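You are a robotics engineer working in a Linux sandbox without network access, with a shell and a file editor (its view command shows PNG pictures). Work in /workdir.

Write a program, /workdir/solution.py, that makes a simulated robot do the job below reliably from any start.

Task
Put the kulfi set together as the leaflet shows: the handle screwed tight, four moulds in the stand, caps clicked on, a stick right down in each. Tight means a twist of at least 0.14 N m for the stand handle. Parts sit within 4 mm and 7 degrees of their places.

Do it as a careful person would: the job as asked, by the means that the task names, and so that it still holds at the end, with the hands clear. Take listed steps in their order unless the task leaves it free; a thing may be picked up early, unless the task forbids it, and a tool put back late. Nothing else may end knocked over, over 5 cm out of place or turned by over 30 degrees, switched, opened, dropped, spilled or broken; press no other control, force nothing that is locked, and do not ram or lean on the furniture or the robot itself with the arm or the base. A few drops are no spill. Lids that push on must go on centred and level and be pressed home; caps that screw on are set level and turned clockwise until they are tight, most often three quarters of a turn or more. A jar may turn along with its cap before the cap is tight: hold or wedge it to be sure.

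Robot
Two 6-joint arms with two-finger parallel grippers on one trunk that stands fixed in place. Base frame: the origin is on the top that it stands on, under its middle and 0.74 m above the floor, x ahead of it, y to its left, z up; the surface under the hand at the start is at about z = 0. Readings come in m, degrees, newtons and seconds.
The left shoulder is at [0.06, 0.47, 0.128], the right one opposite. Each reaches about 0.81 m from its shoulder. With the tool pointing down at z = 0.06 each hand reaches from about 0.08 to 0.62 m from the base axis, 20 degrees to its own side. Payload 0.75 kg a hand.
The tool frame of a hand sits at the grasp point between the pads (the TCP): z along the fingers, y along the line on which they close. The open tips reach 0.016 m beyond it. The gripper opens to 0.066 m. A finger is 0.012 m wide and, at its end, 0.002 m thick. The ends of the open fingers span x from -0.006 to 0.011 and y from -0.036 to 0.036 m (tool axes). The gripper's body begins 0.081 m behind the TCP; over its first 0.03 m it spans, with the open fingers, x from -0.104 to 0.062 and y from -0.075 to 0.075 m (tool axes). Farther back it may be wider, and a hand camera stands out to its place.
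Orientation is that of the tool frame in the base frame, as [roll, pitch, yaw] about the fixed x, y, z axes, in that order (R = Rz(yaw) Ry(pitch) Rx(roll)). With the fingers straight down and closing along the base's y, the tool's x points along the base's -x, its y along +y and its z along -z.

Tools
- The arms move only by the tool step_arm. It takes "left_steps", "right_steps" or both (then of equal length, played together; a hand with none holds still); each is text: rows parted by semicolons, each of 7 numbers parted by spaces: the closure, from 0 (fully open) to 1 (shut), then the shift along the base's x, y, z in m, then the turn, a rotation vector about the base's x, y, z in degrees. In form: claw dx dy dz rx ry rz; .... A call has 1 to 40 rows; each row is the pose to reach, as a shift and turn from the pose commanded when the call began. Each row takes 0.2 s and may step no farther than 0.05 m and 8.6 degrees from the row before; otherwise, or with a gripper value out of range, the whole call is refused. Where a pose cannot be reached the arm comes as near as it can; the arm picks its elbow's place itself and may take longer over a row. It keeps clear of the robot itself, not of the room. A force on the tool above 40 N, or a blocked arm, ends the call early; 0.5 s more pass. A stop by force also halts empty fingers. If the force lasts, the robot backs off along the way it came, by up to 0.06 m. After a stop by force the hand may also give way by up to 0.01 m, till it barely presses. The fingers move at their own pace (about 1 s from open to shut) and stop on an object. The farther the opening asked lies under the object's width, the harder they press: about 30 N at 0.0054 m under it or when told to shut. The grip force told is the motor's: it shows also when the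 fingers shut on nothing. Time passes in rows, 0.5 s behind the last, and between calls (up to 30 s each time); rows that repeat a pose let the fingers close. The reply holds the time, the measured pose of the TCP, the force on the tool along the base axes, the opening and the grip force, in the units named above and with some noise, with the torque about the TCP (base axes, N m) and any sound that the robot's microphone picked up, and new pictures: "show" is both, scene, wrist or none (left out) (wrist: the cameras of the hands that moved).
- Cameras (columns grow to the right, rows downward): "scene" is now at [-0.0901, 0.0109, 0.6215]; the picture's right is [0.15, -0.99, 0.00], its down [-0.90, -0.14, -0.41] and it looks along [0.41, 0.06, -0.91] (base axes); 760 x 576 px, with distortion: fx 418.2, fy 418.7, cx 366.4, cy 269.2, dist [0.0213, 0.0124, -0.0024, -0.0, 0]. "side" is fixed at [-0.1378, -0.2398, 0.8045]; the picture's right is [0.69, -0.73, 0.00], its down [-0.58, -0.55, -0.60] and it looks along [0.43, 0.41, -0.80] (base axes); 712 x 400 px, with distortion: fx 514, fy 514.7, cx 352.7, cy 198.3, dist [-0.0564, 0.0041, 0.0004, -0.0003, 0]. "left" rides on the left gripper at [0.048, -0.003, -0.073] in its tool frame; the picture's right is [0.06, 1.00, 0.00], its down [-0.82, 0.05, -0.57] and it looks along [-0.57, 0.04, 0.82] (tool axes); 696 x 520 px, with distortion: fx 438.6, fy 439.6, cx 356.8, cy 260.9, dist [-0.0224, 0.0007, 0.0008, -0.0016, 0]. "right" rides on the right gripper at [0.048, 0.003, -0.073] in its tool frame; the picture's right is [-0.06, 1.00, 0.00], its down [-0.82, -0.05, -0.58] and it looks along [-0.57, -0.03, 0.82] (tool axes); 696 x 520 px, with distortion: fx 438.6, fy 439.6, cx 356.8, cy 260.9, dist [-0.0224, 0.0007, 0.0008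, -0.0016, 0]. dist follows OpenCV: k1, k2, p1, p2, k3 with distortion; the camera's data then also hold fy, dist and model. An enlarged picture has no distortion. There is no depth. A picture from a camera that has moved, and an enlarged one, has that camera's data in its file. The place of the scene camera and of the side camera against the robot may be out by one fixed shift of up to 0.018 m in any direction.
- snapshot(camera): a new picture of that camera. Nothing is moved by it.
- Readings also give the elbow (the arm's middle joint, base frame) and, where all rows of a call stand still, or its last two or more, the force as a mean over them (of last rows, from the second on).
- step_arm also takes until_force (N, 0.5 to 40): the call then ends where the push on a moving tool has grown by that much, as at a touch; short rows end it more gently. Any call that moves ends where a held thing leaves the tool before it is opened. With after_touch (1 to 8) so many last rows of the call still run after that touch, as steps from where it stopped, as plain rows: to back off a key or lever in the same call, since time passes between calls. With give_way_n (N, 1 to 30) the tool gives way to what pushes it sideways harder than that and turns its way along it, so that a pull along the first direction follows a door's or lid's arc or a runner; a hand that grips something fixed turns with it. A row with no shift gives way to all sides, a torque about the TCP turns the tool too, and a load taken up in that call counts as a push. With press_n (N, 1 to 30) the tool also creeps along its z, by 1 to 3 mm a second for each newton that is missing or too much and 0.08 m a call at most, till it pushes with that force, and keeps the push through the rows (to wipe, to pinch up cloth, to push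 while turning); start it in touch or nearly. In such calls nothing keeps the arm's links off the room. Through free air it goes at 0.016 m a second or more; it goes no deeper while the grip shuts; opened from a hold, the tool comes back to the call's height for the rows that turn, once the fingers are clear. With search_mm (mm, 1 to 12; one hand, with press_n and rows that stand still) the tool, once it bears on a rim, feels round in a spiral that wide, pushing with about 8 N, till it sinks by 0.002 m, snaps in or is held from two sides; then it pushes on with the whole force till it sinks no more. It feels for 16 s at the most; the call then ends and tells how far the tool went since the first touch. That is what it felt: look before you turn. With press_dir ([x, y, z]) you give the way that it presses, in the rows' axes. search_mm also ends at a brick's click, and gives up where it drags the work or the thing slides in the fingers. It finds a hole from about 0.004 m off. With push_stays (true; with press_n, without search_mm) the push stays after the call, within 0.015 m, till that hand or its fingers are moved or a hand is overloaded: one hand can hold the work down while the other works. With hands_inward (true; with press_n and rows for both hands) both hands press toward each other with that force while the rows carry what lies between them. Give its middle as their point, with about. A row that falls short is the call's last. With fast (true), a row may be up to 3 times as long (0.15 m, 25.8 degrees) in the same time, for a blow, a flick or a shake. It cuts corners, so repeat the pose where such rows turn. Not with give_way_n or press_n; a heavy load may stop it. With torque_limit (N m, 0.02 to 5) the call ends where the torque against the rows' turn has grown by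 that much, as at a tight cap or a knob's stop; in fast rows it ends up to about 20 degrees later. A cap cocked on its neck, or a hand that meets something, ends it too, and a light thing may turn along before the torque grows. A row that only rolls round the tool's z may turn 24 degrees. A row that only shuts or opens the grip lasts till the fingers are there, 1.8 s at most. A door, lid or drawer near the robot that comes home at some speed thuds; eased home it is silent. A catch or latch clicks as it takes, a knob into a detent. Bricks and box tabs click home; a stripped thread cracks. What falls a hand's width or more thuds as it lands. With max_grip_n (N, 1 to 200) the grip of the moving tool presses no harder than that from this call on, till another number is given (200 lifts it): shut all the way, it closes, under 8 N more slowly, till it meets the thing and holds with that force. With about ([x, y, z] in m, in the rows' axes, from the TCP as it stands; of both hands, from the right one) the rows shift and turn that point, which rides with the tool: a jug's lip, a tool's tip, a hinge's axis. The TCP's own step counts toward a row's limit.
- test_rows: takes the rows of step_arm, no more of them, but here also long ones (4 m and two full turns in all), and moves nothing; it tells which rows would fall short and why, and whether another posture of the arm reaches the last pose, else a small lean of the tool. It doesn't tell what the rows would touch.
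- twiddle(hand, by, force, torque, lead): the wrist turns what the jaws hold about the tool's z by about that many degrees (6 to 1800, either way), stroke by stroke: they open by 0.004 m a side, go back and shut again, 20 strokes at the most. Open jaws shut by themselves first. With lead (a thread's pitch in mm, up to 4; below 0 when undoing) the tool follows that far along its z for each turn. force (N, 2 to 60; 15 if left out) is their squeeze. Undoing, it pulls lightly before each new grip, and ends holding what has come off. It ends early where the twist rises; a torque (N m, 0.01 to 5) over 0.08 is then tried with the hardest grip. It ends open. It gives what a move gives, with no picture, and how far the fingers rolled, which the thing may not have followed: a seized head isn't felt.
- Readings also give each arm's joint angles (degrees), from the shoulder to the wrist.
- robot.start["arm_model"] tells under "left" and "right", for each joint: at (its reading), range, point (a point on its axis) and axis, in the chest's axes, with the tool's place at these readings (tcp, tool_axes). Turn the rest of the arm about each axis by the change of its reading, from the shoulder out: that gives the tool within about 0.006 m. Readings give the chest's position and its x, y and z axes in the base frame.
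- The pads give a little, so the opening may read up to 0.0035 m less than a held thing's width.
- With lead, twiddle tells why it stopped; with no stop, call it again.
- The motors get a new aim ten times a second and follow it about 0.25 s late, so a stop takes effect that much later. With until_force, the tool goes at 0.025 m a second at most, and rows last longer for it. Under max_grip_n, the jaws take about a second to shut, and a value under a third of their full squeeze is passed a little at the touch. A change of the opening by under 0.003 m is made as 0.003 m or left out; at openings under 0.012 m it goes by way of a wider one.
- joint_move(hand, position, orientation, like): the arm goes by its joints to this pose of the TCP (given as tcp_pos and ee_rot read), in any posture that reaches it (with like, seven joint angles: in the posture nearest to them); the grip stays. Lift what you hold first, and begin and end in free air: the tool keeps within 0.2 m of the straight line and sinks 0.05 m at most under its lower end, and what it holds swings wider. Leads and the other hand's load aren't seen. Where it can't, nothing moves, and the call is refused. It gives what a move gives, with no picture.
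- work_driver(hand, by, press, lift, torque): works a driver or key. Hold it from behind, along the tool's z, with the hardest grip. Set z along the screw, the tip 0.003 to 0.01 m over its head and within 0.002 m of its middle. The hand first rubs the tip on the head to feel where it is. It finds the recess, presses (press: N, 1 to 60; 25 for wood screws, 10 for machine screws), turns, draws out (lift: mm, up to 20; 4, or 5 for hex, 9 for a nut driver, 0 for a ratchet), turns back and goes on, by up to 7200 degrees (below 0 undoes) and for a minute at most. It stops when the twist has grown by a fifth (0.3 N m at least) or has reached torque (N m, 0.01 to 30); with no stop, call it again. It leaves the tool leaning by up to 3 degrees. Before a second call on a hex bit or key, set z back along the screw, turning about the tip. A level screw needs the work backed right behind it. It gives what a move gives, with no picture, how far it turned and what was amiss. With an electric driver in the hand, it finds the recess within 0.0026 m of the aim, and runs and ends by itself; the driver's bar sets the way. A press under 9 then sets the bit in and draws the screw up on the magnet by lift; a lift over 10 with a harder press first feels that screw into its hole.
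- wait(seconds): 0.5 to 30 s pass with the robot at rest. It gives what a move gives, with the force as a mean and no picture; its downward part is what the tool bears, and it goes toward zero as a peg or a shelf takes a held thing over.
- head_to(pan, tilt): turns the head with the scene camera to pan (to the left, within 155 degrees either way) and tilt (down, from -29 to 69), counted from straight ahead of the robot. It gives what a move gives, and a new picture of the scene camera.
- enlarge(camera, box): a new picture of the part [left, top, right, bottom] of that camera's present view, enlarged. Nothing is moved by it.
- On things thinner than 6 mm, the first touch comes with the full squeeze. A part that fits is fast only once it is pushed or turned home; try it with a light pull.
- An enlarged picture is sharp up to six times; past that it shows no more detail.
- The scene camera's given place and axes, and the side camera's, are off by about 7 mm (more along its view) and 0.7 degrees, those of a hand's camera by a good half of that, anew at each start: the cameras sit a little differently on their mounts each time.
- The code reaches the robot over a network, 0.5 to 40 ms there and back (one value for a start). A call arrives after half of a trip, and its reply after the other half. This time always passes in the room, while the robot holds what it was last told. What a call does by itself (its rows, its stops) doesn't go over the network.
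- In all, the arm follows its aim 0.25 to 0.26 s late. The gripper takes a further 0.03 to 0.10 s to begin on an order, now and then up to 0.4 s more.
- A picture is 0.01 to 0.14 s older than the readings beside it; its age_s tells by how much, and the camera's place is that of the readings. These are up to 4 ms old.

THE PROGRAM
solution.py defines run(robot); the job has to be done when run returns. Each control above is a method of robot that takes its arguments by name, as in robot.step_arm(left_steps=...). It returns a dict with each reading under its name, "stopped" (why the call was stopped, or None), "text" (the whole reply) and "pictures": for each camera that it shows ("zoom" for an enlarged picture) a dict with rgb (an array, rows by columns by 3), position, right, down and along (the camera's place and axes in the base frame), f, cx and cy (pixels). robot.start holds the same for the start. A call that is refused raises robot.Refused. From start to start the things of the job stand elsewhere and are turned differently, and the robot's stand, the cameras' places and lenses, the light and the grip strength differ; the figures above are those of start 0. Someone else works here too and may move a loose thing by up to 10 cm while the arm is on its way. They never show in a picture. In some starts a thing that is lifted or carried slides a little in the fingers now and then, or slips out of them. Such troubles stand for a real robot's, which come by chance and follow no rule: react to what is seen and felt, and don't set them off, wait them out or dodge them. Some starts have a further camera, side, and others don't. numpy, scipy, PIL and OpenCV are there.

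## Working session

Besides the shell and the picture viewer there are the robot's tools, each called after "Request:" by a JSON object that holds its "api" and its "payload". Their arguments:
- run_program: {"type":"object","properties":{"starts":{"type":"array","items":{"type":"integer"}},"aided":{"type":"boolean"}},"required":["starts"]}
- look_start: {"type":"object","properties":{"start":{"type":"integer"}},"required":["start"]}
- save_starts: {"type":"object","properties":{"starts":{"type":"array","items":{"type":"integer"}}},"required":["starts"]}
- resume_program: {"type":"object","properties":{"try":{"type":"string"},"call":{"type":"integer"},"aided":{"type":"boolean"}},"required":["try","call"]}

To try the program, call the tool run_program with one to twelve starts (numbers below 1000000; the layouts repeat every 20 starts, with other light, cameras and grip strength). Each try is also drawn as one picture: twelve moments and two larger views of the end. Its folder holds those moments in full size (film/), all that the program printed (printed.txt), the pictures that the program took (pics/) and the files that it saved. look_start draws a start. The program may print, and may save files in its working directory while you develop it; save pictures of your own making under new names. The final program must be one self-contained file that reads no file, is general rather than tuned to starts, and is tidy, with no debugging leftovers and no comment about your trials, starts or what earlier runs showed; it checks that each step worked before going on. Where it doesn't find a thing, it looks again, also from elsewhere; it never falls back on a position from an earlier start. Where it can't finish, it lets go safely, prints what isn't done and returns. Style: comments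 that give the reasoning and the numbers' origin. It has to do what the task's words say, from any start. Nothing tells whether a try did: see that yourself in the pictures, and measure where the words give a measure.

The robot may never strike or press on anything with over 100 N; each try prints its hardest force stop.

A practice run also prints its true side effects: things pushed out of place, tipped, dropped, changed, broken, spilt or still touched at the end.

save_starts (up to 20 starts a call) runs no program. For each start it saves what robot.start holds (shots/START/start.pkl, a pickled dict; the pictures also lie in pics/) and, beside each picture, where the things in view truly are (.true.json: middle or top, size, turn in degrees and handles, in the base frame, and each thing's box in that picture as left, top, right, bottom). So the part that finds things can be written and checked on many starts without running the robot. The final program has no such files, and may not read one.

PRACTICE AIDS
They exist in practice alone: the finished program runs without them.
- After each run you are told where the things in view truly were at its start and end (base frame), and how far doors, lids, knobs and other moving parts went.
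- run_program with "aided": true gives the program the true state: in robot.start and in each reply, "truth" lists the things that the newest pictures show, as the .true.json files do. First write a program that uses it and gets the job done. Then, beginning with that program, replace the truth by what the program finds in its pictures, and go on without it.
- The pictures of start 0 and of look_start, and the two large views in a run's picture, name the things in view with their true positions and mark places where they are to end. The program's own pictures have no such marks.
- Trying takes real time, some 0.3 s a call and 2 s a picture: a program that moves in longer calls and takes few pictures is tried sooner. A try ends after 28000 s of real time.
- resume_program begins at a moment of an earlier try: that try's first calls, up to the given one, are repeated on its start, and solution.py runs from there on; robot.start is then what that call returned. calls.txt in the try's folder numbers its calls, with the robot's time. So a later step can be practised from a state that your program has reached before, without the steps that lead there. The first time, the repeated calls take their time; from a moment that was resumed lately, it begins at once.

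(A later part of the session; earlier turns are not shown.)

```bash
cd /workdir; cat src/p3_room.py src/p4_sense.py
```

```text
# ---------------------------------------------------------------------------------------------
# The room: what stands where, and ways round it
# ---------------------------------------------------------------------------------------------

TRUNK = np.array([[-0.125, -0.045, 0], [0.045, 0.045, 0.7]])    # the trunk leans back inside this box
FOOT = 0.105                                                    # the radius of an arm's foot
GRID = 10 * MM
WIDE = 15 * MM                                                  # room kept on the way between places


class Room:
    def __init__(self, arms):
        self.arms = arms
        self.at_rest = {arm: arm.balls(arm.rest_posture(), OPEN) for arm in arms}
        self.parts = []
        self.stand = None
        self.random = np.random.default_rng(0)

    def all(self, kind):
        return [part for part in self.parts if part.kind == kind]

    def trays(self):
        return self.all('cap tray') + self.all('mould tray')

    def besides(self, *parts):
        return [part for part in self.parts if part not in parts]

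    def other(self, arm):
        return next(a for a in self.arms if a is not arm)

    # -- the stand and what is on it

    def seated(self):
        return [part for part in self.parts if part.seat is not None]

    def on_seat(self, kind, seat):
        return next((part for part in self.all(kind) if part.seat == seat), None)

    def free_seats(self, kind):
        """The moulds come after the handle; a cap needs a mould under it, and a stick a cap."""
        if kind == 'mould' and not self.on_seat('handle', 0):
            return []
        under = {'cap': 'mould', 'stick': 'cap'}.get(kind)
        return [seat for seat in range(len(SEATS.get(kind, ())))
                if not self.on_seat(kind, seat) and (not under or self.on_seat(under, seat))]

    def seat_pose(self, kind, seat):
        return self.stand.T @ shift(np.array(SEATS[kind][seat]) * MM)

    def seat_of(self, part):
        seats = (seat for seat in self.free_seats(part.kind) if part.sits_on(self.seat_pose(part.kind, seat)))
        return next(seats, None)

    def askew(self, kind):
        """For each free seat, how a part may stick in it: a mould beside its socket, a cap on one side."""
        if kind not in ('mould', 'cap'):
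            return []
        pivot = (48 if kind == 'mould' else 5) * MM * Z
        return [[lifted(self.seat_pose(kind, seat), 5 * MM) @ spin(heading * DEG) @ turned_about(pivot, tilt * DEG * X)
                 for heading in range(0, 360, 30) for tilt in (12, 23)] for seat in self.free_seats(kind)]

    def holders(self, kind):
        """The poses that the trays' cradles, holes and peg give to the parts in them."""
        if kind == 'mould':
            return [tray.T @ shift([x * MM, y * MM, 0]) @ lying(30) @ shift(-MOULD.middle)
                    for tray in self.all('mould tray') for x, y in CRADLES]
        return [tray.T @ shift([x * MM, y * MM, 4 * MM])
                for tray in self.all('cap tray') for x, y in {'stick': HOLES, 'handle': [PEG]}.get(kind, ())]

    def move_stand(self, T):
        move = T @ inv(self.stand.T)
        for part in [self.stand, *self.seated()]:
            part.T = move @ part.T

    def assembly(self):
        """The stand with all that is on it, as one shape."""
        pieces = [(STAND, (0, 0, 0))] + [(part.shape, SEATS[part.kind][part.seat]) for part in self.seated()]
        return Turned([(x + dx, y + dy, [(r, z + dz, flag) for r, z, flag in profile])
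                       for shape, (dx, dy, dz) in pieces for x, y, profile in shape.solids],
                      np.concatenate([shape.bulk / MM + (dx, dy, 0, dz, dz) for shape, (dx, dy, dz) in pieces]))

    # -- clearance

    def ground(self):
        """A grid of the spots within reach where a thing could lie: on the table or on a tray's floor."""
        spots = GRID * np.array(list(itertools.product(range(7, 66), range(-60, 61), [0])))
        spots = spots[cdist(spots[:, :2], [arm.shoulder[:2] for arm in self.arms]).min(axis=1) > FOOT + 2 * GRID]
        for tray in self.trays():
            floor = tray.shape.high[0]
            spots[(np.abs(place(inv(tray.T), spots)) < floor).all(axis=1), 2] = floor[2]
        for leaflet in self.all('leaflet'):
            behind, aside, _ = place(inv(on_table(leaflet.T)), spots).T
            spots = spots[(behind < 0) | (np.abs(aside) > LEAFLET.high[0, 1])]
        return spots

    def distance(self, points, spare=(), table=True):
        """From each point to the nearest thing on the table, or to the table; beyond 0.11 m all is one."""
        nearest = np.minimum(outside(*np.moveaxis(np.maximum(TRUNK[0] - points, points - TRUNK[1]), -1, 0)), 0.11)
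        if table:
            nearest = np.minimum(nearest, points[..., 2])
        for part in self.besides(*spare):
            near = np.linalg.norm(points - part.centre(), axis=-1) - part.shape.size < nearest
            if near.any() and not part.arm:
                nearest[near] = np.minimum(nearest[near], part.shape.distance(place(inv(part.T), points[near])))
        return nearest

    def could_rest(self, part, T):
        """Whether the part stands, or lies with both its halves on something, and is not a tray's rim."""
        skin = place(T, part.shape.skin)
        for tray in self.trays():
            rim = place(tray.T, tray.shape.edges(None, 4 * MM)[0])
            if np.median(cdist(skin, rim).min(axis=1)) < 7 * MM:
                return False
        borne, upper = self.distance(skin, [part]) < 6 * MM, part.shape.skin[:, 2] > part.shape.middle[2]
        return borne.any() if abs(T[2, 2]) > 0.8 else borne[upper].any() and borne[~upper].any()

    def gaps(self, arm, path, opening=None, spare=(), now=True):
        """How near each ball of the arm comes to anything at each row of a path.

        For a move that is made `now`, the load counts too, and the other arm isn't taken to be at rest.
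        """
        path = np.atleast_2d(path)
        centres, radii = arm.balls(path, arm.opening() if opening is None else opening)
        if arm.held and now:
            T = arm.tool(path) @ arm.held.grip.in_hand
            skin = np.einsum('nij,mj->nmi', T[:, :3, :3], arm.held.shape.skin) + T[:, None, :3, 3]
            centres, radii = np.concatenate([skin, centres], axis=1), np.r_[np.zeros(skin.shape[1]), radii]
        apart = self.distance(centres, spare)
        # The hand also has to miss its own arm's foot and shoulder, and all of it the other arm.
        hand = centres[:, :-LIMB_BALLS]
        from_axis = np.linalg.norm(hand[..., :2] - arm.shoulder[:2], axis=-1)
        for radius, top in ((FOOT, 0.07), (0.065, 0.17)):
            apart[:, :-LIMB_BALLS] = np.minimum(apart[:, :-LIMB_BALLS], outside(from_axis - radius, hand[..., 2] - top))
        other = self.other(arm)
        theirs, their_radii = other.balls(other.joints(), other.opening()) if now else self.at_rest[other]
        between = (cdist(centres.reshape(-1, 3), theirs[0]) - their_radii).min(axis=1)
        return np.minimum(apart, between.reshape(apart.shape)) - radii

    def clearance(self, arm, path, opening=None):
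        return self.gaps(arm, path, opening).min(axis=1)

    def rate(self, arm, poses, opening, spare=()):
        """The cost of going straight from pose to pose: infinite if it can't be done, low if roomy."""
        lines = []
        for A, B in zip(poses, poses[1:]):
            lines.append(arm.solve_line(A, B, 2 + int(np.linalg.norm(gap(A, B)[:3]) / (25 * MM))))
            if lines[-1] is None:
                return np.inf
        path = np.concatenate(lines)
        gaps = self.gaps(arm, path, opening, spare, now=False)
        if gaps.min() < -0.5 * MM:
            return np.inf
        reserve = np.minimum(path - arm.low, arm.high - path).min(axis=0)
        return 0.3 * np.exp(-gaps.min(axis=0) / (5 * MM)).sum() + 2 * np.exp(-reserve / (12 * DEG)).sum()

    def route(self, arm, goal, margin=WIDE):
        """Corners of a way in straight joint moves to the goal: the shortest among random ones."""
        ends = np.array([arm.joints(), goal])
        tight = np.minimum(self.clearance(arm, ends) - 1.5 * MM, margin)
        reach = np.array([0.55, 0.55, 0.45, 0.2, 0.25, 0.11])   # m of the hand's travel per radian, at most

        def free(a, b):
            path = np.linspace(a, b, int(np.linalg.norm((b - a) * reach) / (12 * MM)) + 2)
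            # Near an end that is itself in a tight spot, less room has to do.
            from_ends = np.linalg.norm((path[:, None] - ends) * reach, axis=2)
            return (self.clearance(arm, path) >= np.minimum((tight + 0.1 * from_ends).min(axis=1), margin)).all()

        # Most ways lead up and over, or in towards the shoulder: these postures are tried first.
        raised = [arm.solve(shift(inwards * (arm.shoulder - T[:3, 3]) * (1, 1, 0) + height * Z) @ T)
                  for T in arm.tool(ends) for height in (0.04, 0.08, 0.13) for inwards in (0, 0.2)]
        nodes = ends
        seeds = np.array([*ends, arm.rest_posture()] + [q for q in raised if q is not None])
        for spread in (0, 0.03, 0.06, 0.1, 0.2):
            extra = seeds[2:]
            if spread:
                a, b = self.random.choice(seeds, (2, 60))
                extra = a + self.random.uniform(-0.3, 1.3, (60, 1)).clip(0, 1) * (b - a)
                extra += self.random.normal(size=(60, 6)) * spread / np.maximum(reach, 0.3)
            extra = extra.clip(arm.low, arm.high)
            nodes = np.r_[nodes, extra[self.clearance(arm, extra) > 1.2 * margin]]
            cost = cdist(nodes * reach, nodes * reach) + 0.1
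            checked = set()
            for _ in range(200):
                before = dijkstra(cost, indices=0, return_predecessors=True)[1]
                if before[1] < 0:
                    break
                way = [1]
                while way[0] != 0:
                    way.insert(0, before[way[0]])
                for a, b in zip(way, way[1:]):
                    if (a, b) not in checked and not free(nodes[a], nodes[b]):
                        cost[a, b] = cost[b, a] = np.inf
                        break
                    checked.add((a, b))
                else:
                    return nodes[way[1:]]
        raise Trouble(f'the {arm.side} arm finds no free way')


# ---------------------------------------------------------------------------------------------
# The head's camera
# ---------------------------------------------------------------------------------------------

GAZES = [(0, 52), (15, 48), (-15, 48), (0, 44)]     # pan and tilt; the first shows all that the arms reach


class Head:
    """Once it has the table in view the head is left alone, so one calibration serves."""

    def __init__(self, link, pan, tilt):
        self.link = link
        self.whole = View(link.call('head_to', pan=pan, tilt=tilt)['pictures']['scene'])

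    def enlarged(self, middle, half):
        half = np.minimum(half, self.whole.size / 2)
        middle = np.clip(middle, half, self.whole.size - half)
        box = [int(round(value)) for value in (*(middle - half), *(middle + half))]
        return self.link.call('enlarge', camera='scene', box=box)['pictures']['zoom']

    def close_up(self, point, radius):
        half = max(radius / self.whole.pixel_size(point), self.whole.size[1] / 12)
        half = half * self.whole.size / self.whole.size[1]
        return View(self.enlarged(self.whole.pixels(point), half), self.whole.T)

    def panorama(self):
        """The table in one sharp picture, pieced together from six enlarged ones."""
        f, size = 2.8 * self.whole.f[0], (self.whole.size * (2.8, 1.8)).astype(int)
        total, weights = 0, 1e-6
        for middle in itertools.product((0.18, 0.5, 0.82), (0.345, 0.655)):
            tile = self.enlarged(middle * self.whole.size, 0.18 * self.whole.size)
            scale = f / tile['f']
            warp = np.c_[scale * np.eye(2), size / 2 - scale * np.array([tile['cx'], tile['cy']])]
            rows, columns = (np.minimum(np.arange(n), np.arange(n)[::-1]) for n in tile['rgb'].shape[:2])
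            weight = cv2.warpAffine(np.outer(rows, columns).astype(np.float32), warp, tuple(map(int, size)))[..., None]
            total += weight * cv2.warpAffine(tile['rgb'], warp, tuple(map(int, size)), flags=cv2.INTER_CUBIC)
            weights += weight
        view = View({'rgb': total / weights, 'f': f, 'cx': size[0] / 2, 'cy': size[1] / 2}, self.whole.T)
        view.masked = weights[..., 0] < 200     # the blank margin and the tiles' outermost pixels
        return view

    def calibrate(self, stand):
        """Moves the camera to where it sees the stand in the place that the arms found for it."""
        view = self.close_up(stand.centre(), 0.1)
        guess = search(view, STAND, [stand.T @ spin(a * DEG) for a in (-3, 0, 3)], 150, level=False)[0]
        trust = belief(15 * MM, 15 * MM, 0.7 * DEG, 0.7 * DEG, pivot=view.T[:3, 3] - stand.T[:3, 3])
        seen, share, _ = fit([view], STAND, guess, trust, expected=stand.T, blurs=(8, 6, 4, 3, 2, 1.5, 1, 1))
        if share < 0.55:
            raise Trouble('the head does not see the stand where the hands saw it')
        self.whole.T = stand.T @ inv(seen) @ self.whole.T


# ---------------------------------------------------------------------------------------------
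# Calibration of the arms: the stand, seen from many postures, has to come out in one place
# ---------------------------------------------------------------------------------------------

FINGERTIPS = np.array([4, 0, 10]) * MM
SIGHTING_ERROR = np.repeat([0.4 * MM, 0.15 * DEG], 3)


def viewpoints(room, arm, target, nearest):
    """Postures that show the target to the hand's camera from all sides, from this far or a bit more."""
    towards, postures = heading_of(target - arm.shoulder), []
    for _ in range(4000):
        heading, tilt, roll, distance = room.random.uniform([-50, 0, -110, nearest], [50, 60, 110, nearest + 0.1])
        R = hand_axes(towards + heading * DEG, tilt * DEG) @ rot(roll * DEG * Z)
        sight = R @ rot(-25 * DEG * Y) @ Z     # passes between the open fingertips
        q = arm.solve(pose(R, target - distance * sight - R @ arm.given_mount[:3, 3]))
        # The arm may not be calibrated yet, so it keeps three times the usual room.
        if sight[2] < -0.5 and q is not None and room.clearance(arm, q, OPEN)[0] > 3 * WIDE:
            postures.append(q)
            if len(postures) == 60:
                break
    return np.array(postures)


def most_telling(arm, postures, count):
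    """The postures that tell the joints' errors apart best, in the order of the shortest way."""
    if len(postures) < count:
        return postures
    cameras = [arm.true_chain(postures, e)[0] @ arm.mount(e) @ shift(0.2 * Z)
               for e in np.r_[[np.zeros(len(ERROR_SIZES))], np.diag(ERROR_SIZES)]]
    effects = np.array([[gap(A, B) for A, B in zip(cameras[0], moved)] for moved in cameras[1:]])
    effects = np.r_[effects, np.eye(6)[:, None].repeat(len(postures), axis=1) * 0.05] / SIGHTING_ERROR
    told = np.einsum('inj,knj->nik', effects, effects)
    known, chosen = np.eye(len(effects)), []
    for _ in range(count):
        chosen.append(np.linalg.slogdet(known + told)[1].argmax())
        known, told[chosen[-1]] = known + told[chosen[-1]], 0
    return min(itertools.permutations(postures[chosen]),
               key=lambda order: np.abs(np.diff(order, axis=0)).max(axis=1).sum())


def stand_seen(view, T):
    """The stand's pose in a picture from a camera that may be some degrees out; None if it isn't there."""
    guesses = [shift(depth * view.T[:3, 2]) @ T @ spin(turn * DEG)
               for turn in (-8, -4, 0, 4, 8) for depth in (-0.015, 0, 0.015)]
    trust = belief(30 * MM, 30 * MM, 8 * DEG, 8 * DEG)
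    fits = [fit([view], STAND, guess, trust, blurs=(8, 6, 4, 3, 2, 1.5, 1, 1))
            for guess in search(view, STAND, guesses, 160, level=False)[:2]]
    T, share, _ = max(fits, key=evidence)
    return T if share > 0.6 else None


def fingertips_seen(arm, views):
    """The fingertips in the camera's frame: in the mean of some pictures only the fingers are sharp."""
    mean = View({'rgb': np.mean([view.rgb for view in views], axis=0), 'f': views[0].f[0], 'fy': views[0].f[1],
                 'cx': views[0].c[0], 'cy': views[0].c[1]}, arm.given_mount)
    fingers = finger_edges(arm.opening())
    trust = belief(4 * MM, 4 * MM, 0.3 * DEG, 0.3 * DEG, pivot=arm.given_mount[:3, 3])
    guesses = search(mean, fingers, [shift(z * MM * Z) for z in range(-9, 10, 3)], 60)[:3]
    tool, share, _ = max((fit([mean], fingers, T, trust, np.eye(4), blurs=(10, 7, 5, 3, 2, 1.5, 1))
                          for T in guesses), key=evidence)
    return place(inv(arm.given_mount) @ tool, FINGERTIPS) if share > 0.5 else None


def solve_errors(arms, stand, sightings, fingertips):
    """Fits both arms' errors and the stand's place to all sightings; returns each one's misfit."""
    count = len(ERROR_SIZES)

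    def stand_pose(x):
        return shift([*(x[-3:-1] * 20 * MM), 0]) @ stand.T @ spin(x[-1] * 3 * DEG)

    def misfits(x):
        rows = []
        for arm, errors in zip(arms, x[:-3].reshape(2, count) * ERROR_SIZES):
            if sightings[arm]:
                q, seen = map(np.array, zip(*sightings[arm]))
                T = arm.true_chain(q, errors)[0] @ arm.mount(errors) @ seen @ inv(stand_pose(x))
                rows.append(np.c_[place(T, stand.centre()) - stand.centre(),
                                  Rotation.from_matrix(T[:, :3, :3]).as_rotvec()] / SIGHTING_ERROR)
        return np.concatenate(rows)

    def residuals(x):
        tips = [(place(inv(arm.mount(errors)), FINGERTIPS) - fingertips[arm]) / (0.3 * MM)
                for arm, errors in zip(arms, x[:-3].reshape(2, count) * ERROR_SIZES) if fingertips.get(arm) is not None]
        return np.r_[misfits(x).ravel(), np.ravel(tips), x]

    x = least_squares(residuals, np.r_[np.ravel([arm.errors / ERROR_SIZES for arm in arms]), 0, 0, 0],
                      loss='soft_l1', f_scale=2.5, xtol=1e-4).x
    result = np.abs(misfits(x)).max(axis=1)
    arms[0].errors, arms[1].errors = x[:-3].reshape(2, count) * ERROR_SIZES
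    stand.T = stand_pose(x)
    return result
```

```bash
cd /workdir; cat src/p5_find.py src/p6_cell.py
```

```text
# ---------------------------------------------------------------------------------------------
# Finding things on the table: colour tells roughly where, edges tell exactly what and how
# ---------------------------------------------------------------------------------------------

def lying(height, slope=0):
    """On its side along x, its foot's middle at this height (mm) and its axis rising by the slope."""
    return pose(rot((90 - slope) * DEG * Y), height * MM * Z)


def stands_up(T):
    return abs(T[2, 2]) > 0.95


def each_way(rests, degrees):
    return [spin(a * DEG) @ T for T in rests for a in ([0] if stands_up(T) else degrees)]


def leaning(shape, slope):
    """With its lower end on the ground and its axis rising by the slope."""
    return lifted(lying(0, slope), -place(lying(0, slope), shape.skin)[:, 2].min())


# The ways in which a part can come to rest on a flat top follow from its profile.
RESTS = {'handle': [np.eye(4), lying(9.5, 2.3)], 'mould': [lying(11, 7), np.eye(4), lying(88, -90)],
         'cap': [np.eye(4), lying(23.8), lying(22, -90)], 'stick': [lying(2.5)]}
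LIES = {kind: each_way(rests, range(0, 360, 10)) for kind, rests in RESTS.items()}
LIES['stick'] = each_way(RESTS['stick'], range(0, 180, 4))
LIES['stand'] = [spin(a * DEG) for a in range(0, 360, 10)]
LIES['cap tray'] = [spin(a * DEG) for a in range(0, 360, 4)]
LIES['mould tray'] = [spin(a * DEG) for a in range(-88, 89, 4)]
LIES['leaflet'] = each_way([lying(3, 60)], range(-21, 22, 3))
# A part that was dropped may also have come to lean on something.
LEANS = {kind: each_way([leaning(SHAPES[kind], slope) for slope in slopes], range(0, 360, step))
         for kind, slopes, step in (('handle', (-45, -20, 25, 50), 10), ('mould', (-45, -20, 30, 55), 12),
                                    ('cap', (-64, 35, 65), 30), ('stick', (15, 35, 60), 5))}
# Each thing's own colour comes first, then those of what it may carry or show inside.
COLOURS = {'cap tray': ('wood', 'red'), 'mould tray': ('wood', 'steel'), 'stand': ('steel', 'red'),
           'handle': ('black',), 'mould': ('steel', 'black'), 'cap': ('red',), 'stick': ('wood',)}


def colour_cues(view, ground):
    """Where the picture has each colour. Judging against the table takes out light and colour cast."""
    table = view.pixels(ground[ground[:, 2] == 0])
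    table = table[view.inside(table)].astype(int)
    if len(table) < 20:
        raise Trouble('the table is out of sight')
    red, green, blue = np.moveaxis((view.rgb + 1) / np.median(view.rgb[table[:, 1], table[:, 0]], axis=0), 2, 0)
    cues = {'steel': (blue > 1.07 * red) & (green > 0.3), 'black': (red < 0.42) & (red < 1.25 * blue),
            'red': red > 1.9 * green, 'wood': (red > 1.25 * blue) & (red < 1.9 * green)}
    return {colour: cue & ~view.masked for colour, cue in cues.items()}


def places_by_colour(view, shape, rests, ground, cue, count):
    """For each way to rest, the few places where the shape would cover most of the cue."""
    # Only a patch of about the shape's size counts, not a whole wall of that colour.
    near, wide = (cv2.blur(cue.astype(np.float32), (int(size / view.pixel_size(ground.mean(axis=0))) | 1,) * 2)
                  for size in (GRID, 3 * shape.size))
    cue = near - wide
    skin = shape.skin[np.linspace(0, len(shape.skin) - 1, 23).astype(int)]
    for rest in rests:
        rest = shift(-place(rest, shape.middle) * (1, 1, 0)) @ rest
        pixels = view.pixels(ground[:, None] + place(rest, shape.middle + 0.9 * (skin - shape.middle)))
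        cover = cv2.remap(cue, pixels.astype(np.float32), None, cv2.INTER_NEAREST).mean(axis=1)
        for _ in range(count):
            best = cover.argmax()
            if cover[best] > 0.1:
                yield shift(ground[best]) @ rest
            cover[np.linalg.norm(ground - ground[best], axis=1) < 35 * MM] = 0


def recognise(view, shape, T, others=(), across=10 * MM):
    """Fits a thing that rests about as T says: its height and slope hold, its place and turn less."""
    trust = belief(across, 3 * MM, 2 * DEG, 8 * DEG, pivot=T[:3, :3] @ shape.middle)
    return fit([view], shape, T, trust, others=others, blurs=(6, 4, 3, 2, 1.5, 1))


def find(view, shape, guesses, reach, others, count):
    """Slides the guesses up to `reach` and fits the likeliest; the best comes first."""
    if not guesses:
        return []
    pixels = reach / view.pixel_size(np.mean(guesses, axis=0)[:3, 3])
    found, tried = [], []
    for T in search(view, shape, guesses, pixels, others, shrink=4 if shape.size > 120 * MM else 2):
        middle = place(T, shape.middle)
        if sum(np.linalg.norm(middle - other) < 25 * MM for other in tried) < 4 and len(tried) < 4 * count + 8:
            tried.append(middle)
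            found.append(recognise(view, shape, T, others, min(reach, 10 * MM)))
    return sorted(found, key=evidence, reverse=True)


def confirm(view, shape, guesses, others):
    """The best fit where a thing is expected. Sliding may be led astray, so the first guess is also tried as it is."""
    trust = belief(2 * MM, 2 * MM, 2 * DEG, 2 * DEG, pivot=guesses[0][:3, :3] @ shape.middle)
    unslid = fit([view], shape, guesses[0], trust, others=others, blurs=(2.5, 2, 1.5, 1))
    return max([unslid, *find(view, shape, guesses, 4 * MM, others, 1)], key=evidence)


def triangulate(views, shape, T, others, possible):
    """A part's pose from several pictures, when T is how it seemed to lie in the first of them.

    One picture leaves open how far off the part is, and how it slopes towards that camera.
    """
    middle = place(T, shape.middle)
    ray = unit(middle - views[0].T[:3, 3])
    across = unit(np.cross(ray, T[:3, 2]))
    turned = [turned_about(middle, slope * DEG * across) @ T for slope in range(0, 360, 10)]
    guesses = [shift((height * MM - place(U, shape.skin)[:, 2].min()) / ray[2] * ray) @ U
               for U in turned for height in range(0, 101, 10)]
    slid = [list(slide(view, shape, guesses, 14, others, level=False)) for view in views]
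    merits = np.sum([[merit for merit, _ in row] for row in slid], axis=0)

    def ranked(guesses):
        """Fits as free as these find some 60 % of their edges by chance."""
        fits = [fit(views, shape, U, belief(10 * MM, 10 * MM, 10 * DEG, 10 * DEG, pivot=U[:3, :3] @ shape.middle),
                    others=others, blurs=(8, 6, 4, 3, 2, 1.5)) for U in guesses]
        return sorted(fits, key=lambda found: (possible(found.T), evidence(found, 0.6)), reverse=True)

    order = np.argsort(-merits)
    likeliest = [*order[:4], *itertools.islice((i for i in order[4:] if possible(guesses[i])), 4)]
    fits = ranked([T] + [row[i][1] for row in slid[1:] for i in likeliest])
    # Only its ends tell where a long thing lies along its axis, and they pull from close by alone.
    return ranked([found.T @ shift(along * shape.height * Z) for found in fits[:2]
                   for along in np.linspace(-0.24, 0.24, 9)])[0]


# ---------------------------------------------------------------------------------------------
# The work cell: getting about, and knowing what is where
# ---------------------------------------------------------------------------------------------

COUNTS = {'leaflet': 1, 'cap tray': 1, 'mould tray': 1, 'stand': 1, 'handle': 1, 'mould': 4, 'cap': 4, 'stick': 4}
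# The share of a thing's edges that a picture has to show: midway between true and chance fits.
SURE = {'leaflet': 0.5, 'cap tray': 0.5, 'mould tray': 0.5, 'stand': 0.58, 'handle': 0.6, 'mould': 0.62,
        'cap': 0.58, 'stick': 0.55}


def levelled(view, shape, T, others=()):
    """The pose of a thing that stands flat on the table, from a looser fit."""
    middle = place(T, shape.middle)
    T = on_table(shift(view.on_level(view.pixels(middle), shape.middle[2]) - middle) @ T)
    return fit([view], shape, T, belief(10 * MM, 0.01 * MM, 0.01 * DEG, 5 * DEG), others=others, blurs=(3, 2, 1.5)).T


class Cell:
    def __init__(self, robot):
        self.link = Link(robot)
        self.arms = Arm(self.link, 'left'), Arm(self.link, 'right')
        self.room = Room(self.arms)
        self.head, self.gazes = None, itertools.cycle(GAZES)
        self.calibrated = False
        self.overview = None    # the head's latest picture of the whole table
        self.earlier = None     # the last such picture in which all things were accounted for
        self.homes = []         # the things as they were in it
        self.ghosts = []        # things that a picture seemed to show, and a closer one did not
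        self.doubts = []        # things that a hand did not find as they seemed

    def go(self, arm, q, margin=WIDE):
        """Only one arm is out at a time."""
        self.park(self.room.other(arm))
        arm.travel(self.room.route(arm, q, margin))

    def park(self, arm):
        if np.abs(arm.rest_posture() - arm.joints()).max() > 8 * DEG:
            arm.travel(self.room.route(arm, arm.rest_posture(), 2 * WIDE))
            arm.anchor()

    def begin(self):
        """Nothing has been seen yet, so each arm draws in and up before it swings aside."""
        for arm in self.arms:
            arm.travel([arm.rest_posture(heading_of(arm.tool()[:3, 3] - arm.shoulder)), arm.rest_posture()])
            arm.anchor()
        self.head = Head(self.link, *next(self.gazes))

    def head_view(self, point=None, radius=None):
        view = self.head.panorama() if point is None else self.head.close_up(point, radius)
        for arm in self.arms:
            arm.mask(view)
        return view

    # -- finding things

    def survey(self):
        """Looks over the table afresh: first where things were or belong, then everywhere."""
        room = self.room
        self.overview = None    # frees its memory first
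        view = self.overview = self.head_view()
        if self.earlier is not None:
            # Ten grey levels are well above the grain, which the blur has taken down further.
            view.changed = np.abs(cv2.blur(view.rgb - self.earlier, (3, 3))).max(axis=2) > 10
        loose = [part for part in room.parts if not part.arm and part.seat is None]
        known, room.parts = room.parts, room.besides(*loose)
        moved = [part for part in loose if not any(map(part.is_like, self.homes))]
        for kind in COUNTS:
            if kind == 'stand':
                self.find_stand(view)
            else:
                self.seek(view, kind, [part.T for part in moved if part.kind == kind])
            if kind not in SEATS and not room.all(kind):
                room.parts = known      # to keep clear of, until a better look
                if not self.calibrated:
                    self.head = Head(self.link, *next(self.gazes))
                raise Trouble(f'the {kind} is not to be seen')
        if (self.calibrated and len(room.parts) == sum(COUNTS.values())
                and not any(part.stray or part.arm for part in room.parts)):
            self.earlier, self.homes = cv2.convertScaleAbs(view.rgb), [copy.copy(part) for part in room.parts]

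    def candidates(self, view, kind, shape, hints):
        """Where the picture shows this kind of thing, the likeliest first; `hints` are lists of guesses."""
        others = [] if kind == 'stand' else self.room.parts

        def ranked(fits, least):
            """The farthest stick shows a dozen edge points beyond chance; much less tells nothing."""
            note('ranked', kind, *[f'{share:.2f}/{n} {ps(T)}' for T, share, n in sorted(fits, key=evidence, reverse=True)[:6]])
            return [found.T for found in sorted(fits, key=evidence, reverse=True)
                    if found.share > least and evidence(found) > 8]

        hinted = [confirm(view, shape, guesses, others) for guesses in hints]
        yield from ranked(hinted, SURE[kind] + 0.08)
        # A poorer fit has to hold its own against the rest of the picture, though with a head start.
        fits = [Fit(T, share + 0.08, count) for T, share, count in hinted if share > SURE[kind]]
        fits += [confirm(view, shape, guesses, others) for guesses in self.room.askew(kind)]
        yield from ranked(fits + self.search_all_over(view, kind, shape, others), SURE[kind])

    def search_all_over(self, view, kind, shape, others):
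        ground = self.room.ground()
        if kind not in COLOURS:
            coarse = ground[(np.round(ground[:, :2] / GRID) % 6 == 0).all(axis=1)]
            return find(view, shape, [shift(spot) @ T for spot in coarse for T in LIES[kind]], 4 * GRID, others, 1)
        by_change = kind in SEATS and view.changed is not None
        unexplained = view.changed.copy() if by_change else np.ones_like(view.masked)
        for part in others:
            if part.kind in COLOURS and COLOURS[part.kind][0] in COLOURS[kind]:
                # A stick has the trays' colour: on their floors it shows only as a change.
                for body in part.shape.boxes[1:] if by_change and 'tray' in part.kind else [part.shape.skin]:
                    unexplained &= ~view.silhouette(place(part.T, body), 4)
        cues = colour_cues(view, ground)
        cue = unexplained & np.any([cues[colour] for colour in COLOURS[kind]], axis=0)
        missing, rests = max(1, COUNTS[kind] - len(self.room.all(kind))), LIES[kind]
        if kind in SEATS and self.homes:
            view, rests = view.focused(unexplained), rests + LEANS[kind]
        guesses = list(places_by_colour(view, shape, rests, ground, cue, missing + 2))
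        # What is mostly hidden has so few edges that they may all be found by chance.
        return [found for found in find(view, shape, guesses, 2 * GRID, others, missing)
                if view.shows(place(found.T, shape.skin), others).mean() > 0.35]

    def find_stand(self, view):
        room, shape = self.room, self.room.assembly()
        hints = [[room.stand.T @ T for T in LIES['stand']]] if room.stand else []
        T = next(self.candidates(view, 'stand', shape, hints), None)
        if T is None:
            return
        room.stand = room.stand or Part('stand', T)
        room.move_stand(levelled(view, shape, T))
        room.parts.append(room.stand)
        # What is loose on the stand and in plain view has to be there still.
        for part in room.seated():
            if not part.fast and not (part.kind == 'mould' and room.on_seat('cap', part.seat)):
                T, share, _ = recognise(view, part.shape, part.T, room.besides(part), 2 * MM)
                note('seated', part.kind, part.seat, round(share, 2), gs(part.T, T))
                if 0 < share < SURE[part.kind] - 0.1:
                    room.parts.remove(part)

    def seek(self, view, kind, last_seen=()):
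        """Adds the things of this kind that the picture shows, until none is missing."""
        room, shape = self.room, SHAPES[kind]
        if len(room.all(kind)) == COUNTS[kind]:
            return
        usual = room.holders(kind) + [room.seat_pose(kind, seat) for seat in room.free_seats(kind)]
        usual += [home.T for home in self.homes if home.kind == kind and home.seat is None]
        for T in self.candidates(view, kind, shape, [[T] for T in [*usual, *last_seen]]):
            part = Part(kind, levelled(view, shape, T) if 'tray' in kind else T)
            if any(np.linalg.norm(part.centre() - other.centre()) < 25 * MM for other in room.all(kind)):
                continue
            if kind in SEATS and (self.homes or room.holders(kind)):
                if any(map(part.is_like, self.ghosts)) or not self.is_borne_out(part):
                    note('rejected', kind, ps(T))
                    continue
                if any(map(part.is_like, self.doubts)) or not any(part.is_like(Part(kind, U)) for U in usual):
                    part.stray = view
            part.seat = None if part.stray else room.seat_of(part)
            note('seek', kind, ps(T), part.seat, 'stray' if part.stray else '')
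            room.parts.append(part)
            if len(room.all(kind)) == COUNTS[kind]:
                return

    def is_borne_out(self, part):
        """A part is where it was before, or else the head's picture has changed wherever it would show.

        That tells it from the trays' rims and from the drawings on the leaflet.
        """
        view, shape = self.overview, part.shape
        if view.changed is None or any(map(part.is_like, self.homes)):
            return True
        points = place(part.T, shape.middle + 0.7 * (shape.skin - shape.middle))
        shown = view.shows(points, self.room.parts)
        return shown.mean() < 0.3 or view.at(view.changed, points[shown]).mean() > 0.4

    def look_at(self, points, others=(), views=()):
        """A hand's picture from where most of these points show, and from another side than these views."""
        middle = points.mean(axis=0)

        def merit(stance):
            arm, q = stance
            eye = (arm.tool(q) @ arm.mount())[:3, 3]
            apart = min([angle_between(eye - middle, view.T[:3, 3] - middle) for view in views] + [50 * DEG])
            return apart * (0.1 + in_sight(eye, points, others).mean())

        for arm in sorted(self.arms, key=lambda arm: np.linalg.norm(middle - arm.shoulder)):
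            postures = viewpoints(self.room, arm, middle, 0.22)
            if len(postures):
                self.go(*max(((arm, q) for q in postures), key=merit), 2 * WIDE)
                arm.jaws(OPEN)
                return arm.look()
        raise Trouble(f'no hand can look at {middle.round(2)}')

    def look_around(self, kind):
        """Searches the table with the hands' cameras, first round the stand, which hides the most."""
        room, spots = self.room, self.room.ground()
        squares = np.array(list(itertools.product((0.14, 0.31, 0.48), (-0.4, -0.2, 0, 0.2, 0.4), [0])))
        for square in sorted(squares, key=lambda square: np.linalg.norm(square - room.stand.centre() - 0.06 * X)):
            near = spots[np.abs(spots - square).max(axis=1) < 0.1] + 5 * MM * Z
            if len(near) > 50:
                self.seek(self.look_at(near[::5], room.parts, [self.overview]), kind)
            if any(part.seat is None for part in room.all(kind)):
                return
        self.earlier, self.ghosts = None, []    # it may have been ruled out wrongly
        raise Trouble(f'a {kind} is nowhere to be seen')

    def examine(self, part):
        """A stray may lean on something in any way, so it is fitted freely to pictures from three sides."""
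        others, views = self.room.besides(part), [part.stray]
        for _ in range(2):
            views.append(self.look_at(place(part.T, part.shape.skin), others, views))
        T, share, _ = triangulate(views, part.shape, part.T, others, lambda T: self.room.could_rest(part, T))
        note('examined', part.kind, round(share, 2), ps(part.T), ps(T), place(T, part.shape.middle))
        tell_truth(self)
        if share < 0.68 or not self.room.could_rest(part, T):
            self.ghosts.append(Part(part.kind, part.T))
            raise Trouble(f'what looked like a {part.kind} is none')
        part.T, part.stray = T, None
        part.seat = self.room.seat_of(part)

    def doubt(self, part, reason):
        """The trouble to raise when a part is not as it seemed. If it seems so again, it is examined."""
        self.doubts.append(Part(part.kind, part.T))
        return Trouble(reason)

    def watch_stand(self):
        """Follows small shifts of the stand with the head."""
        room, shape = self.room, self.room.assembly()
        view = self.head_view(place(room.stand.T, shape.middle), 0.11)
        held = [part for part in room.parts if part.arm]
        T, share, _ = recognise(view, shape, room.stand.T, held)
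        T = levelled(view, shape, T, held)
        moved = np.linalg.norm(gap(room.stand.T, T)[:3])
        note('watch stand', round(share, 2), gs(room.stand.T, T))
        if share < SURE['stand'] or moved > 8 * MM:
            raise Trouble('the stand is not where it was')
        room.move_stand(T)
        return moved

    # -- calibration

    def calibrate(self):
        room, stand = self.room, self.room.stand
        self.watch_stand()
        as_seen = stand.T
        sightings, fingertips = {arm: [] for arm in self.arms}, {}
        try:
            for arm in self.arms:
                views = []
                for q in most_telling(arm, viewpoints(room, arm, stand.centre(), 0.17), 7):
                    self.go(arm, q, 2.5 * WIDE)
                    self.link.call('wait', seconds=0.5)
                    views.append(arm.look())
                    T = stand_seen(views[-1], stand.T)
                    if T is not None:
                        sightings[arm].append((arm.joints(), inv(views[-1].T) @ T))
                        solve_errors(self.arms, stand, sightings, fingertips)
                if len(sightings[arm]) < 5:
                    raise Trouble(f'the {arm.side} hand does not see the stand')
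                fingertips[arm] = fingertips_seen(arm, views)
            self.park(arm)
            misfits = solve_errors(self.arms, stand, sightings, fingertips)
            note('calibration', misfits.round(1), fingertips.values(), stand.T[:3, 3], [(arm.errors / ERROR_SIZES).round(1) for arm in self.arms])
            found, stand.T = stand.T, as_seen
            if self.watch_stand() > 1.5 * MM or np.median(misfits) > 4:
                raise Trouble('the stand has moved while the arms were being calibrated on it')
            stand.T = found
            self.head.calibrate(stand)
        except Trouble:
            for arm in self.arms:
                arm.errors = np.zeros(len(ERROR_SIZES))
            raise
        self.calibrated = True
        room.parts = [stand]    # all else was placed by a camera that has now been moved
```

```bash
cd /workdir; cat src/p7_hands.py
```

```text
# ---------------------------------------------------------------------------------------------
# Taking hold of parts and setting them down
# ---------------------------------------------------------------------------------------------

class Grip:
    """A hold across a part's axis at this height (mm), the fingers leaning by `tilt` from that axis.

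    `pad` is the spot between the pads that is put on the axis. The hand looks before it grips, and
    withdraws afterwards, from `back` mm away.
    """

    def __init__(self, height, tilt, width, play=16, pad=(4.3, 0, 9), back=70):
        self.pad = np.array(pad) * MM
        self.in_hand = shift(self.pad) @ inv(pose(hand_axes(0, tilt * DEG), height * MM * Z))
        self.width, self.opening = width * MM, min((width + play) * MM, OPEN)
        self.back = shift(-back * MM * Z)
        self.axial = tilt == 0
        self.by_tips = pad[2] > 12
        self.spoilt = False     # set on a hold that is no good for putting the part into its seat

    def tool(self, T, near):
        """The tool's pose for a part at T. The part is round: of all sides, the one nearest to `near`."""
        R = (inv(T) @ near @ self.in_hand)[:3, :3]
        return T @ spin(np.arctan2(R[1, 0] - R[0, 1], R[0, 0] + R[1, 1])) @ inv(self.in_hand)


# Straight down on the knob, on the wrist's own axis, so that rolling the hand turns the handle.
KNOB = Grip(111, 0, 27.4, pad=(0, 0, 0), back=35)
# Grips with steep tilts serve to right a part that has fallen over.
GRIPS = {'handle': [KNOB, Grip(111, 20, 27.4), Grip(111, 45, 27.4), Grip(80, 60, 10), Grip(70, 90, 10)],
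         'mould': [Grip(72, 30, 39), Grip(72, 45, 39), Grip(62, 60, 37), Grip(62, 75, 37), Grip(50, 90, 34),
                   Grip(44, 135, 33)],
         'cap': [Grip(12.3, tilt, 47.6, play=13) for tilt in (20, 35, 50)]
         + [Grip(7, tilt, 47.6, play=13) for tilt in (-135, 142)],
         'stick': [Grip(120, tilt, 5) for tilt in (45, 60, 75)]
         + [Grip(height, tilt, 5, play=11, pad=(x, 0, z)) for height, tilt, x, z in (
             (118, 90, 4.3, 13), (118, 65, 2, 14), (90, 90, 4.3, 13), (67, 90, 4.3, 13))]}
# The fingertips' lower corners on a cap's top, one each side of its boss.
PRESSES = [Grip(14, tilt, 27, play=0, pad=(9.3, 0, 15), back=50) for tilt in (15, 30, 45)]
RING_GRIPS = [Grip(48, tilt, 44.6) for tilt in (20, 40)]
LIFT = 45 * MM                  # frees a stick from its hole, 32 mm deep, and a mould from its cradle


def way_up(T):
    """A part that leans a little may be stuck in something, and comes out along its axis."""
    return T[:3, 2] * np.sign(T[2, 2]) if 0.8 < abs(T[2, 2]) < 0.995 else Z


class Hands(Cell):
    def stance(self, arm, T, grip, lift=LIFT, spare=()):
        """The best side from which to hold a part at T, to lift or lower it: the cost and the tool's pose."""
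        if stands_up(T) and grip in GRIPS['stick'] and grip.by_tips and lift == LIFT:
            return np.inf, None
        # A part that lies is taken from above, or nearly so.
        spins = np.arange(0, 360, 10) if abs(T[2, 2]) > 0.6 else np.array([0, -20, 20, -40, 40])
        spins = spins * DEG + (0 if stands_up(T) else heading_of(-T[2, :3]) - heading_of(grip.in_hand[2, :3]))

        def cost(tool):
            lowest = lifted(tool, 2.5 * MM * grip.by_tips)      # these fingertips are meant to touch down
            rate = self.room.rate(arm, [tool @ grip.back, lowest, shift(lift * way_up(T)) @ tool], grip.opening, spare)
            if rate == np.inf or grip.width > 11 * MM:
                return rate
            if stands_up(T):
                return rate + self.poor_view(arm, T, tool, lift)
            # Beside something thin there is room for a tray's rim between the fingers.
            closing = (self.room.gaps(arm, arm.reach(lowest), opening, spare, now=False).min()
                       for opening in np.linspace(grip.width + 3 * MM, grip.opening, 2, endpoint=False))
            return rate if min(closing) > -0.5 * MM else np.inf

        tools = [T @ spin(angle) @ inv(grip.in_hand) for angle in spins]
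        return min(((cost(tool), tool) for tool in tools), key=first)

    def poor_view(self, arm, T, tool, lift):
        """The cost of other sticks in line with this one, and of hiding a lifted stick's tip from the head."""
        in_line = sum(abs(place(inv(tool), stick.centre())[1]) < 15 * MM for stick in self.room.all('stick')
                      if not stick.arm and 25 * MM < np.linalg.norm(stick.T[:3, 3] - T[:3, 3]) < 0.11)
        if lift == LIFT:
            return 1.5 * in_line
        centres, radii = arm.balls(arm.reach(lifted(tool, lift)), 0)
        tip, eye = lifted(T, lift)[:3, 3], self.head.whole.T[:3, 3]
        ray = tip + np.outer(np.arange(30, 330, 8) * MM, unit(eye - tip))
        free = min((cdist(ray, centres[0]) - radii).min(), self.room.distance(ray).min())
        return 0.5 * in_line + 8 * np.clip(1 - free / (12 * MM), 0, 1)

    def sight(self, arm, part, turns=(0,)):
        """A resting part's pose as this hand's camera sees it."""
        view, others = arm.look(), self.room.besides(part)
        trust = belief(6 * MM, 2 * MM, 2 * DEG, 8 * DEG, pivot=part.centre() - part.T[:3, 3])
        slid = search(view, part.shape, [part.T @ spin(turn * DEG) for turn in turns], 50, others)
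        T, share, _ = max((fit([view], part.shape, T, trust, others=others, blurs=(8, 6, 4, 3, 2, 1.5, 1))
                           for T in [part.T] + slid[:2]), key=evidence)
        note('sight', part.kind, round(share, 2), gs(part.T, T))
        if share < 0.5:
            part.seat = None
            raise self.doubt(part, f'the {part.kind} is not where it was')
        return T

    def approach(self, arm, part, grip):
        """Brings the open fingers up to a grip, looking on the way; returns the tool's pose for it."""
        arm.jaws(grip.opening)
        for _ in range(3):
            cost, tool = self.stance(arm, part.T, grip, spare=[part])
            if cost == np.inf:
                break
            self.go(arm, arm.reach(tool @ grip.back))
            for back in (grip.back, shift(-22 * MM * Z)):
                if back is not grip.back:
                    arm.way_out = tool @ grip.back
                    arm.glide(tool @ back)
                was = part.centre()
                part.T = self.sight(arm, part)
                tool = grip.tool(part.T, tool)
                if np.linalg.norm(part.centre() - was) > 8 * MM:
                    self.withdraw(arm)
                    break
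            else:
                arm.glide(tool @ shift(-10 * MM * Z), 0.03)
                arm.settle(tool @ shift(-10 * MM * Z), grip.pad)
                return tool
        raise self.doubt(part, f'the {arm.side} hand cannot get at the {part.kind}')

    def withdraw(self, arm):
        way_out, arm.way_out = arm.way_out, None
        if way_out is not None:
            arm.glide(way_out)

    def close_in(self, arm, tool, grip, part):
        """Goes the last bit to a grip and shuts the fingers on it."""
        arm.glide(tool, 0.02)
        if grip.by_tips:
            # Something this thin is only caught with the fingertips right down on what it lies on.
            arm.press(7, tool)
            arm.relax()
        else:
            arm.settle(tool, grip.pad, 1.5 * MM)
        if np.linalg.norm(place(tool, grip.pad) - place(arm.tool(), grip.pad)) > 6 * MM:
            raise self.doubt(part, f'the fingers are blocked on their way to the {part.kind}')
        arm.jaws(0)
        note('gripped', part.kind, arm.opening(), gs(tool, arm.tool()))
        # The pads give, so the opening may read up to 3.5 mm less than the width.
        if not max(grip.width - 5 * MM, 1.2 * MM) < arm.opening() < grip.width + 3 * MM:
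            closed_to = arm.opening()
            arm.jaws(grip.opening)
            raise self.doubt(part, f'the fingers closed to {closed_to / MM:.0f} mm on the {part.kind}')

    def take(self, arm, part, grip):
        self.close_in(arm, self.approach(arm, part, grip), grip, part)
        arm.held, part.arm, part.grip, part.seat = part, arm, copy.copy(grip), None
        # The pads have drawn the part, or the hand, onto their middle plane.
        T = inv(arm.tool()) @ part.T
        on_axis = T[:3, 3] + (grip.pad - T[:3, 3]) @ T[:3, 2] * T[:3, 2]
        part.grip.in_hand = (shift(on_axis * (1, 0, 1)) @ pose(swing(T[:3, 2], T[:3, 2] * (1, 0, 1)))
                             @ shift(-on_axis) @ T)
        gripped = arm.tool()
        for height in (LIFT, 75 * MM, 105 * MM):    # out of the stand it is a longer way
            arm.way_out = shift(height * way_up(part.T)) @ gripped
            self.withdraw(arm)
            if self.room.distance(place(arm.tool() @ part.grip.in_hand, part.shape.skin)).min() > 2 * MM:
                break
        self.inspect(arm)
        if part.grip.spoilt:
            arm.glide(gripped, 0.03)
            self.let_go(arm)
            raise Trouble(f'the {part.kind} cannot be made out in the fingers')

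    def holds(self, arm):
        return arm.held is not None and arm.opening() > 0.25 * arm.held.grip.width

    def inspect(self, arm):
        """Measures how the part lies in the hand, for it may have slid."""
        part, tool = arm.held, arm.tool()
        if not self.holds(arm):
            raise Trouble(f'the {part.kind} has slipped from the fingers')
        view, expected, pad = arm.look(), tool @ part.grip.in_hand, place(tool, part.grip.pad)
        # Between flat pads a part can only slide in their plane and turn about their normal.
        trust = belief(3 * MM, 0.7 * MM, 1 * DEG, 5 * DEG, tool[:3, [2, 0, 1]], pad - expected[:3, 3])
        fits = [fit([view], part.shape, expected, trust, blurs=(*wide, 3, 2, 1.5))[:2] for wide in ((), (12, 8, 6, 4))]
        # If it is not plainly there, it is sought near by, and then as far off as the pads can hold it.
        for enough, drops, turns in ((0.68, (-14, -7, 0, 7), (-14, 0, 14)),
                                     (0.58, range(-28, 15, 7), range(-70, 71, 14))):
            if max(fits, key=second)[1] < enough:
                slid = [shift(drop * MM * expected[:3, 2]) @ expected for drop in drops]
                slid = [turned_about(pad, turn * DEG * tool[:3, 1]) @ T for T in slid for turn in turns]
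                tried = [fit([view], part.shape, T, trust, blurs=(8, 6, 4, 3, 2, 1.5)) for T in slid]
                fits += [(T, share - 0.05) for T, share, _ in tried]
        T, share = max(fits, key=second)
        note('in hand', part.kind, round(share, 2), gs(part.grip.in_hand, inv(tool) @ T), arm.opening())
        part.grip.spoilt |= share < 0.45
        part.T = expected if share < 0.45 else T
        part.grip.in_hand = inv(tool) @ part.T

    def carry(self, arm, goal, hover):
        """Takes the held part to this height above its goal."""
        cost, tool = self.stance(arm, goal, arm.held.grip, hover)
        if cost == np.inf:
            raise Trouble(f'the {arm.held.kind} lies badly in the fingers')
        self.go(arm, arm.reach(lifted(tool, hover)))

    def lower(self, arm, goal, entry, axis=Z):
        """Lowers the held part from `entry` above its goal till it bears; False if it is stopped short.

        The arm is soft, so a stage of 16 mm can't press with more than about 10 N.
        """
        grip = arm.held.grip
        tool, foot = grip.tool(goal, arm.tool()), grip.in_hand[:3, 3]
        arm.glide(shift(entry * axis) @ tool, 0.03)
        arm.settle(shift(entry * axis) @ tool, foot)
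        for height in np.linspace(entry, 3 * MM, int(entry / (16 * MM)) + 2)[1:]:
            arm.glide(shift(height * axis) @ tool, 0.02)
            note('down', round(height / MM), gs(shift(height * axis) @ tool, arm.tool()))
            if place(arm.tool(), foot)[2] - goal[2, 3] > height + 8 * MM:
                return False
        arm.press(8, shift(3 * MM * axis) @ tool)
        arm.relax()
        note('landed', gs(tool, arm.tool()))
        return place(arm.tool(), foot)[2] - goal[2, 3] < 6.7 * MM

    def let_go(self, arm):
        part, grip = arm.held, arm.held.grip
        part.T = arm.tool() @ grip.in_hand
        arm.held = part.arm = part.grip = None
        arm.way_out = arm.tool() @ grip.back
        arm.jaws(grip.opening)
        self.withdraw(arm)

    def set_down(self, arm, goal):
        """Puts the held part on the bare table, to be taken up by another grip or the other hand."""
        part = arm.held
        self.carry(arm, goal, LIFT)
        arm.way_out = arm.tool()
        self.inspect(arm)
        self.lower(arm, goal, 14 * MM)
        self.let_go(arm)
        part.T = self.sight(arm, part)
```

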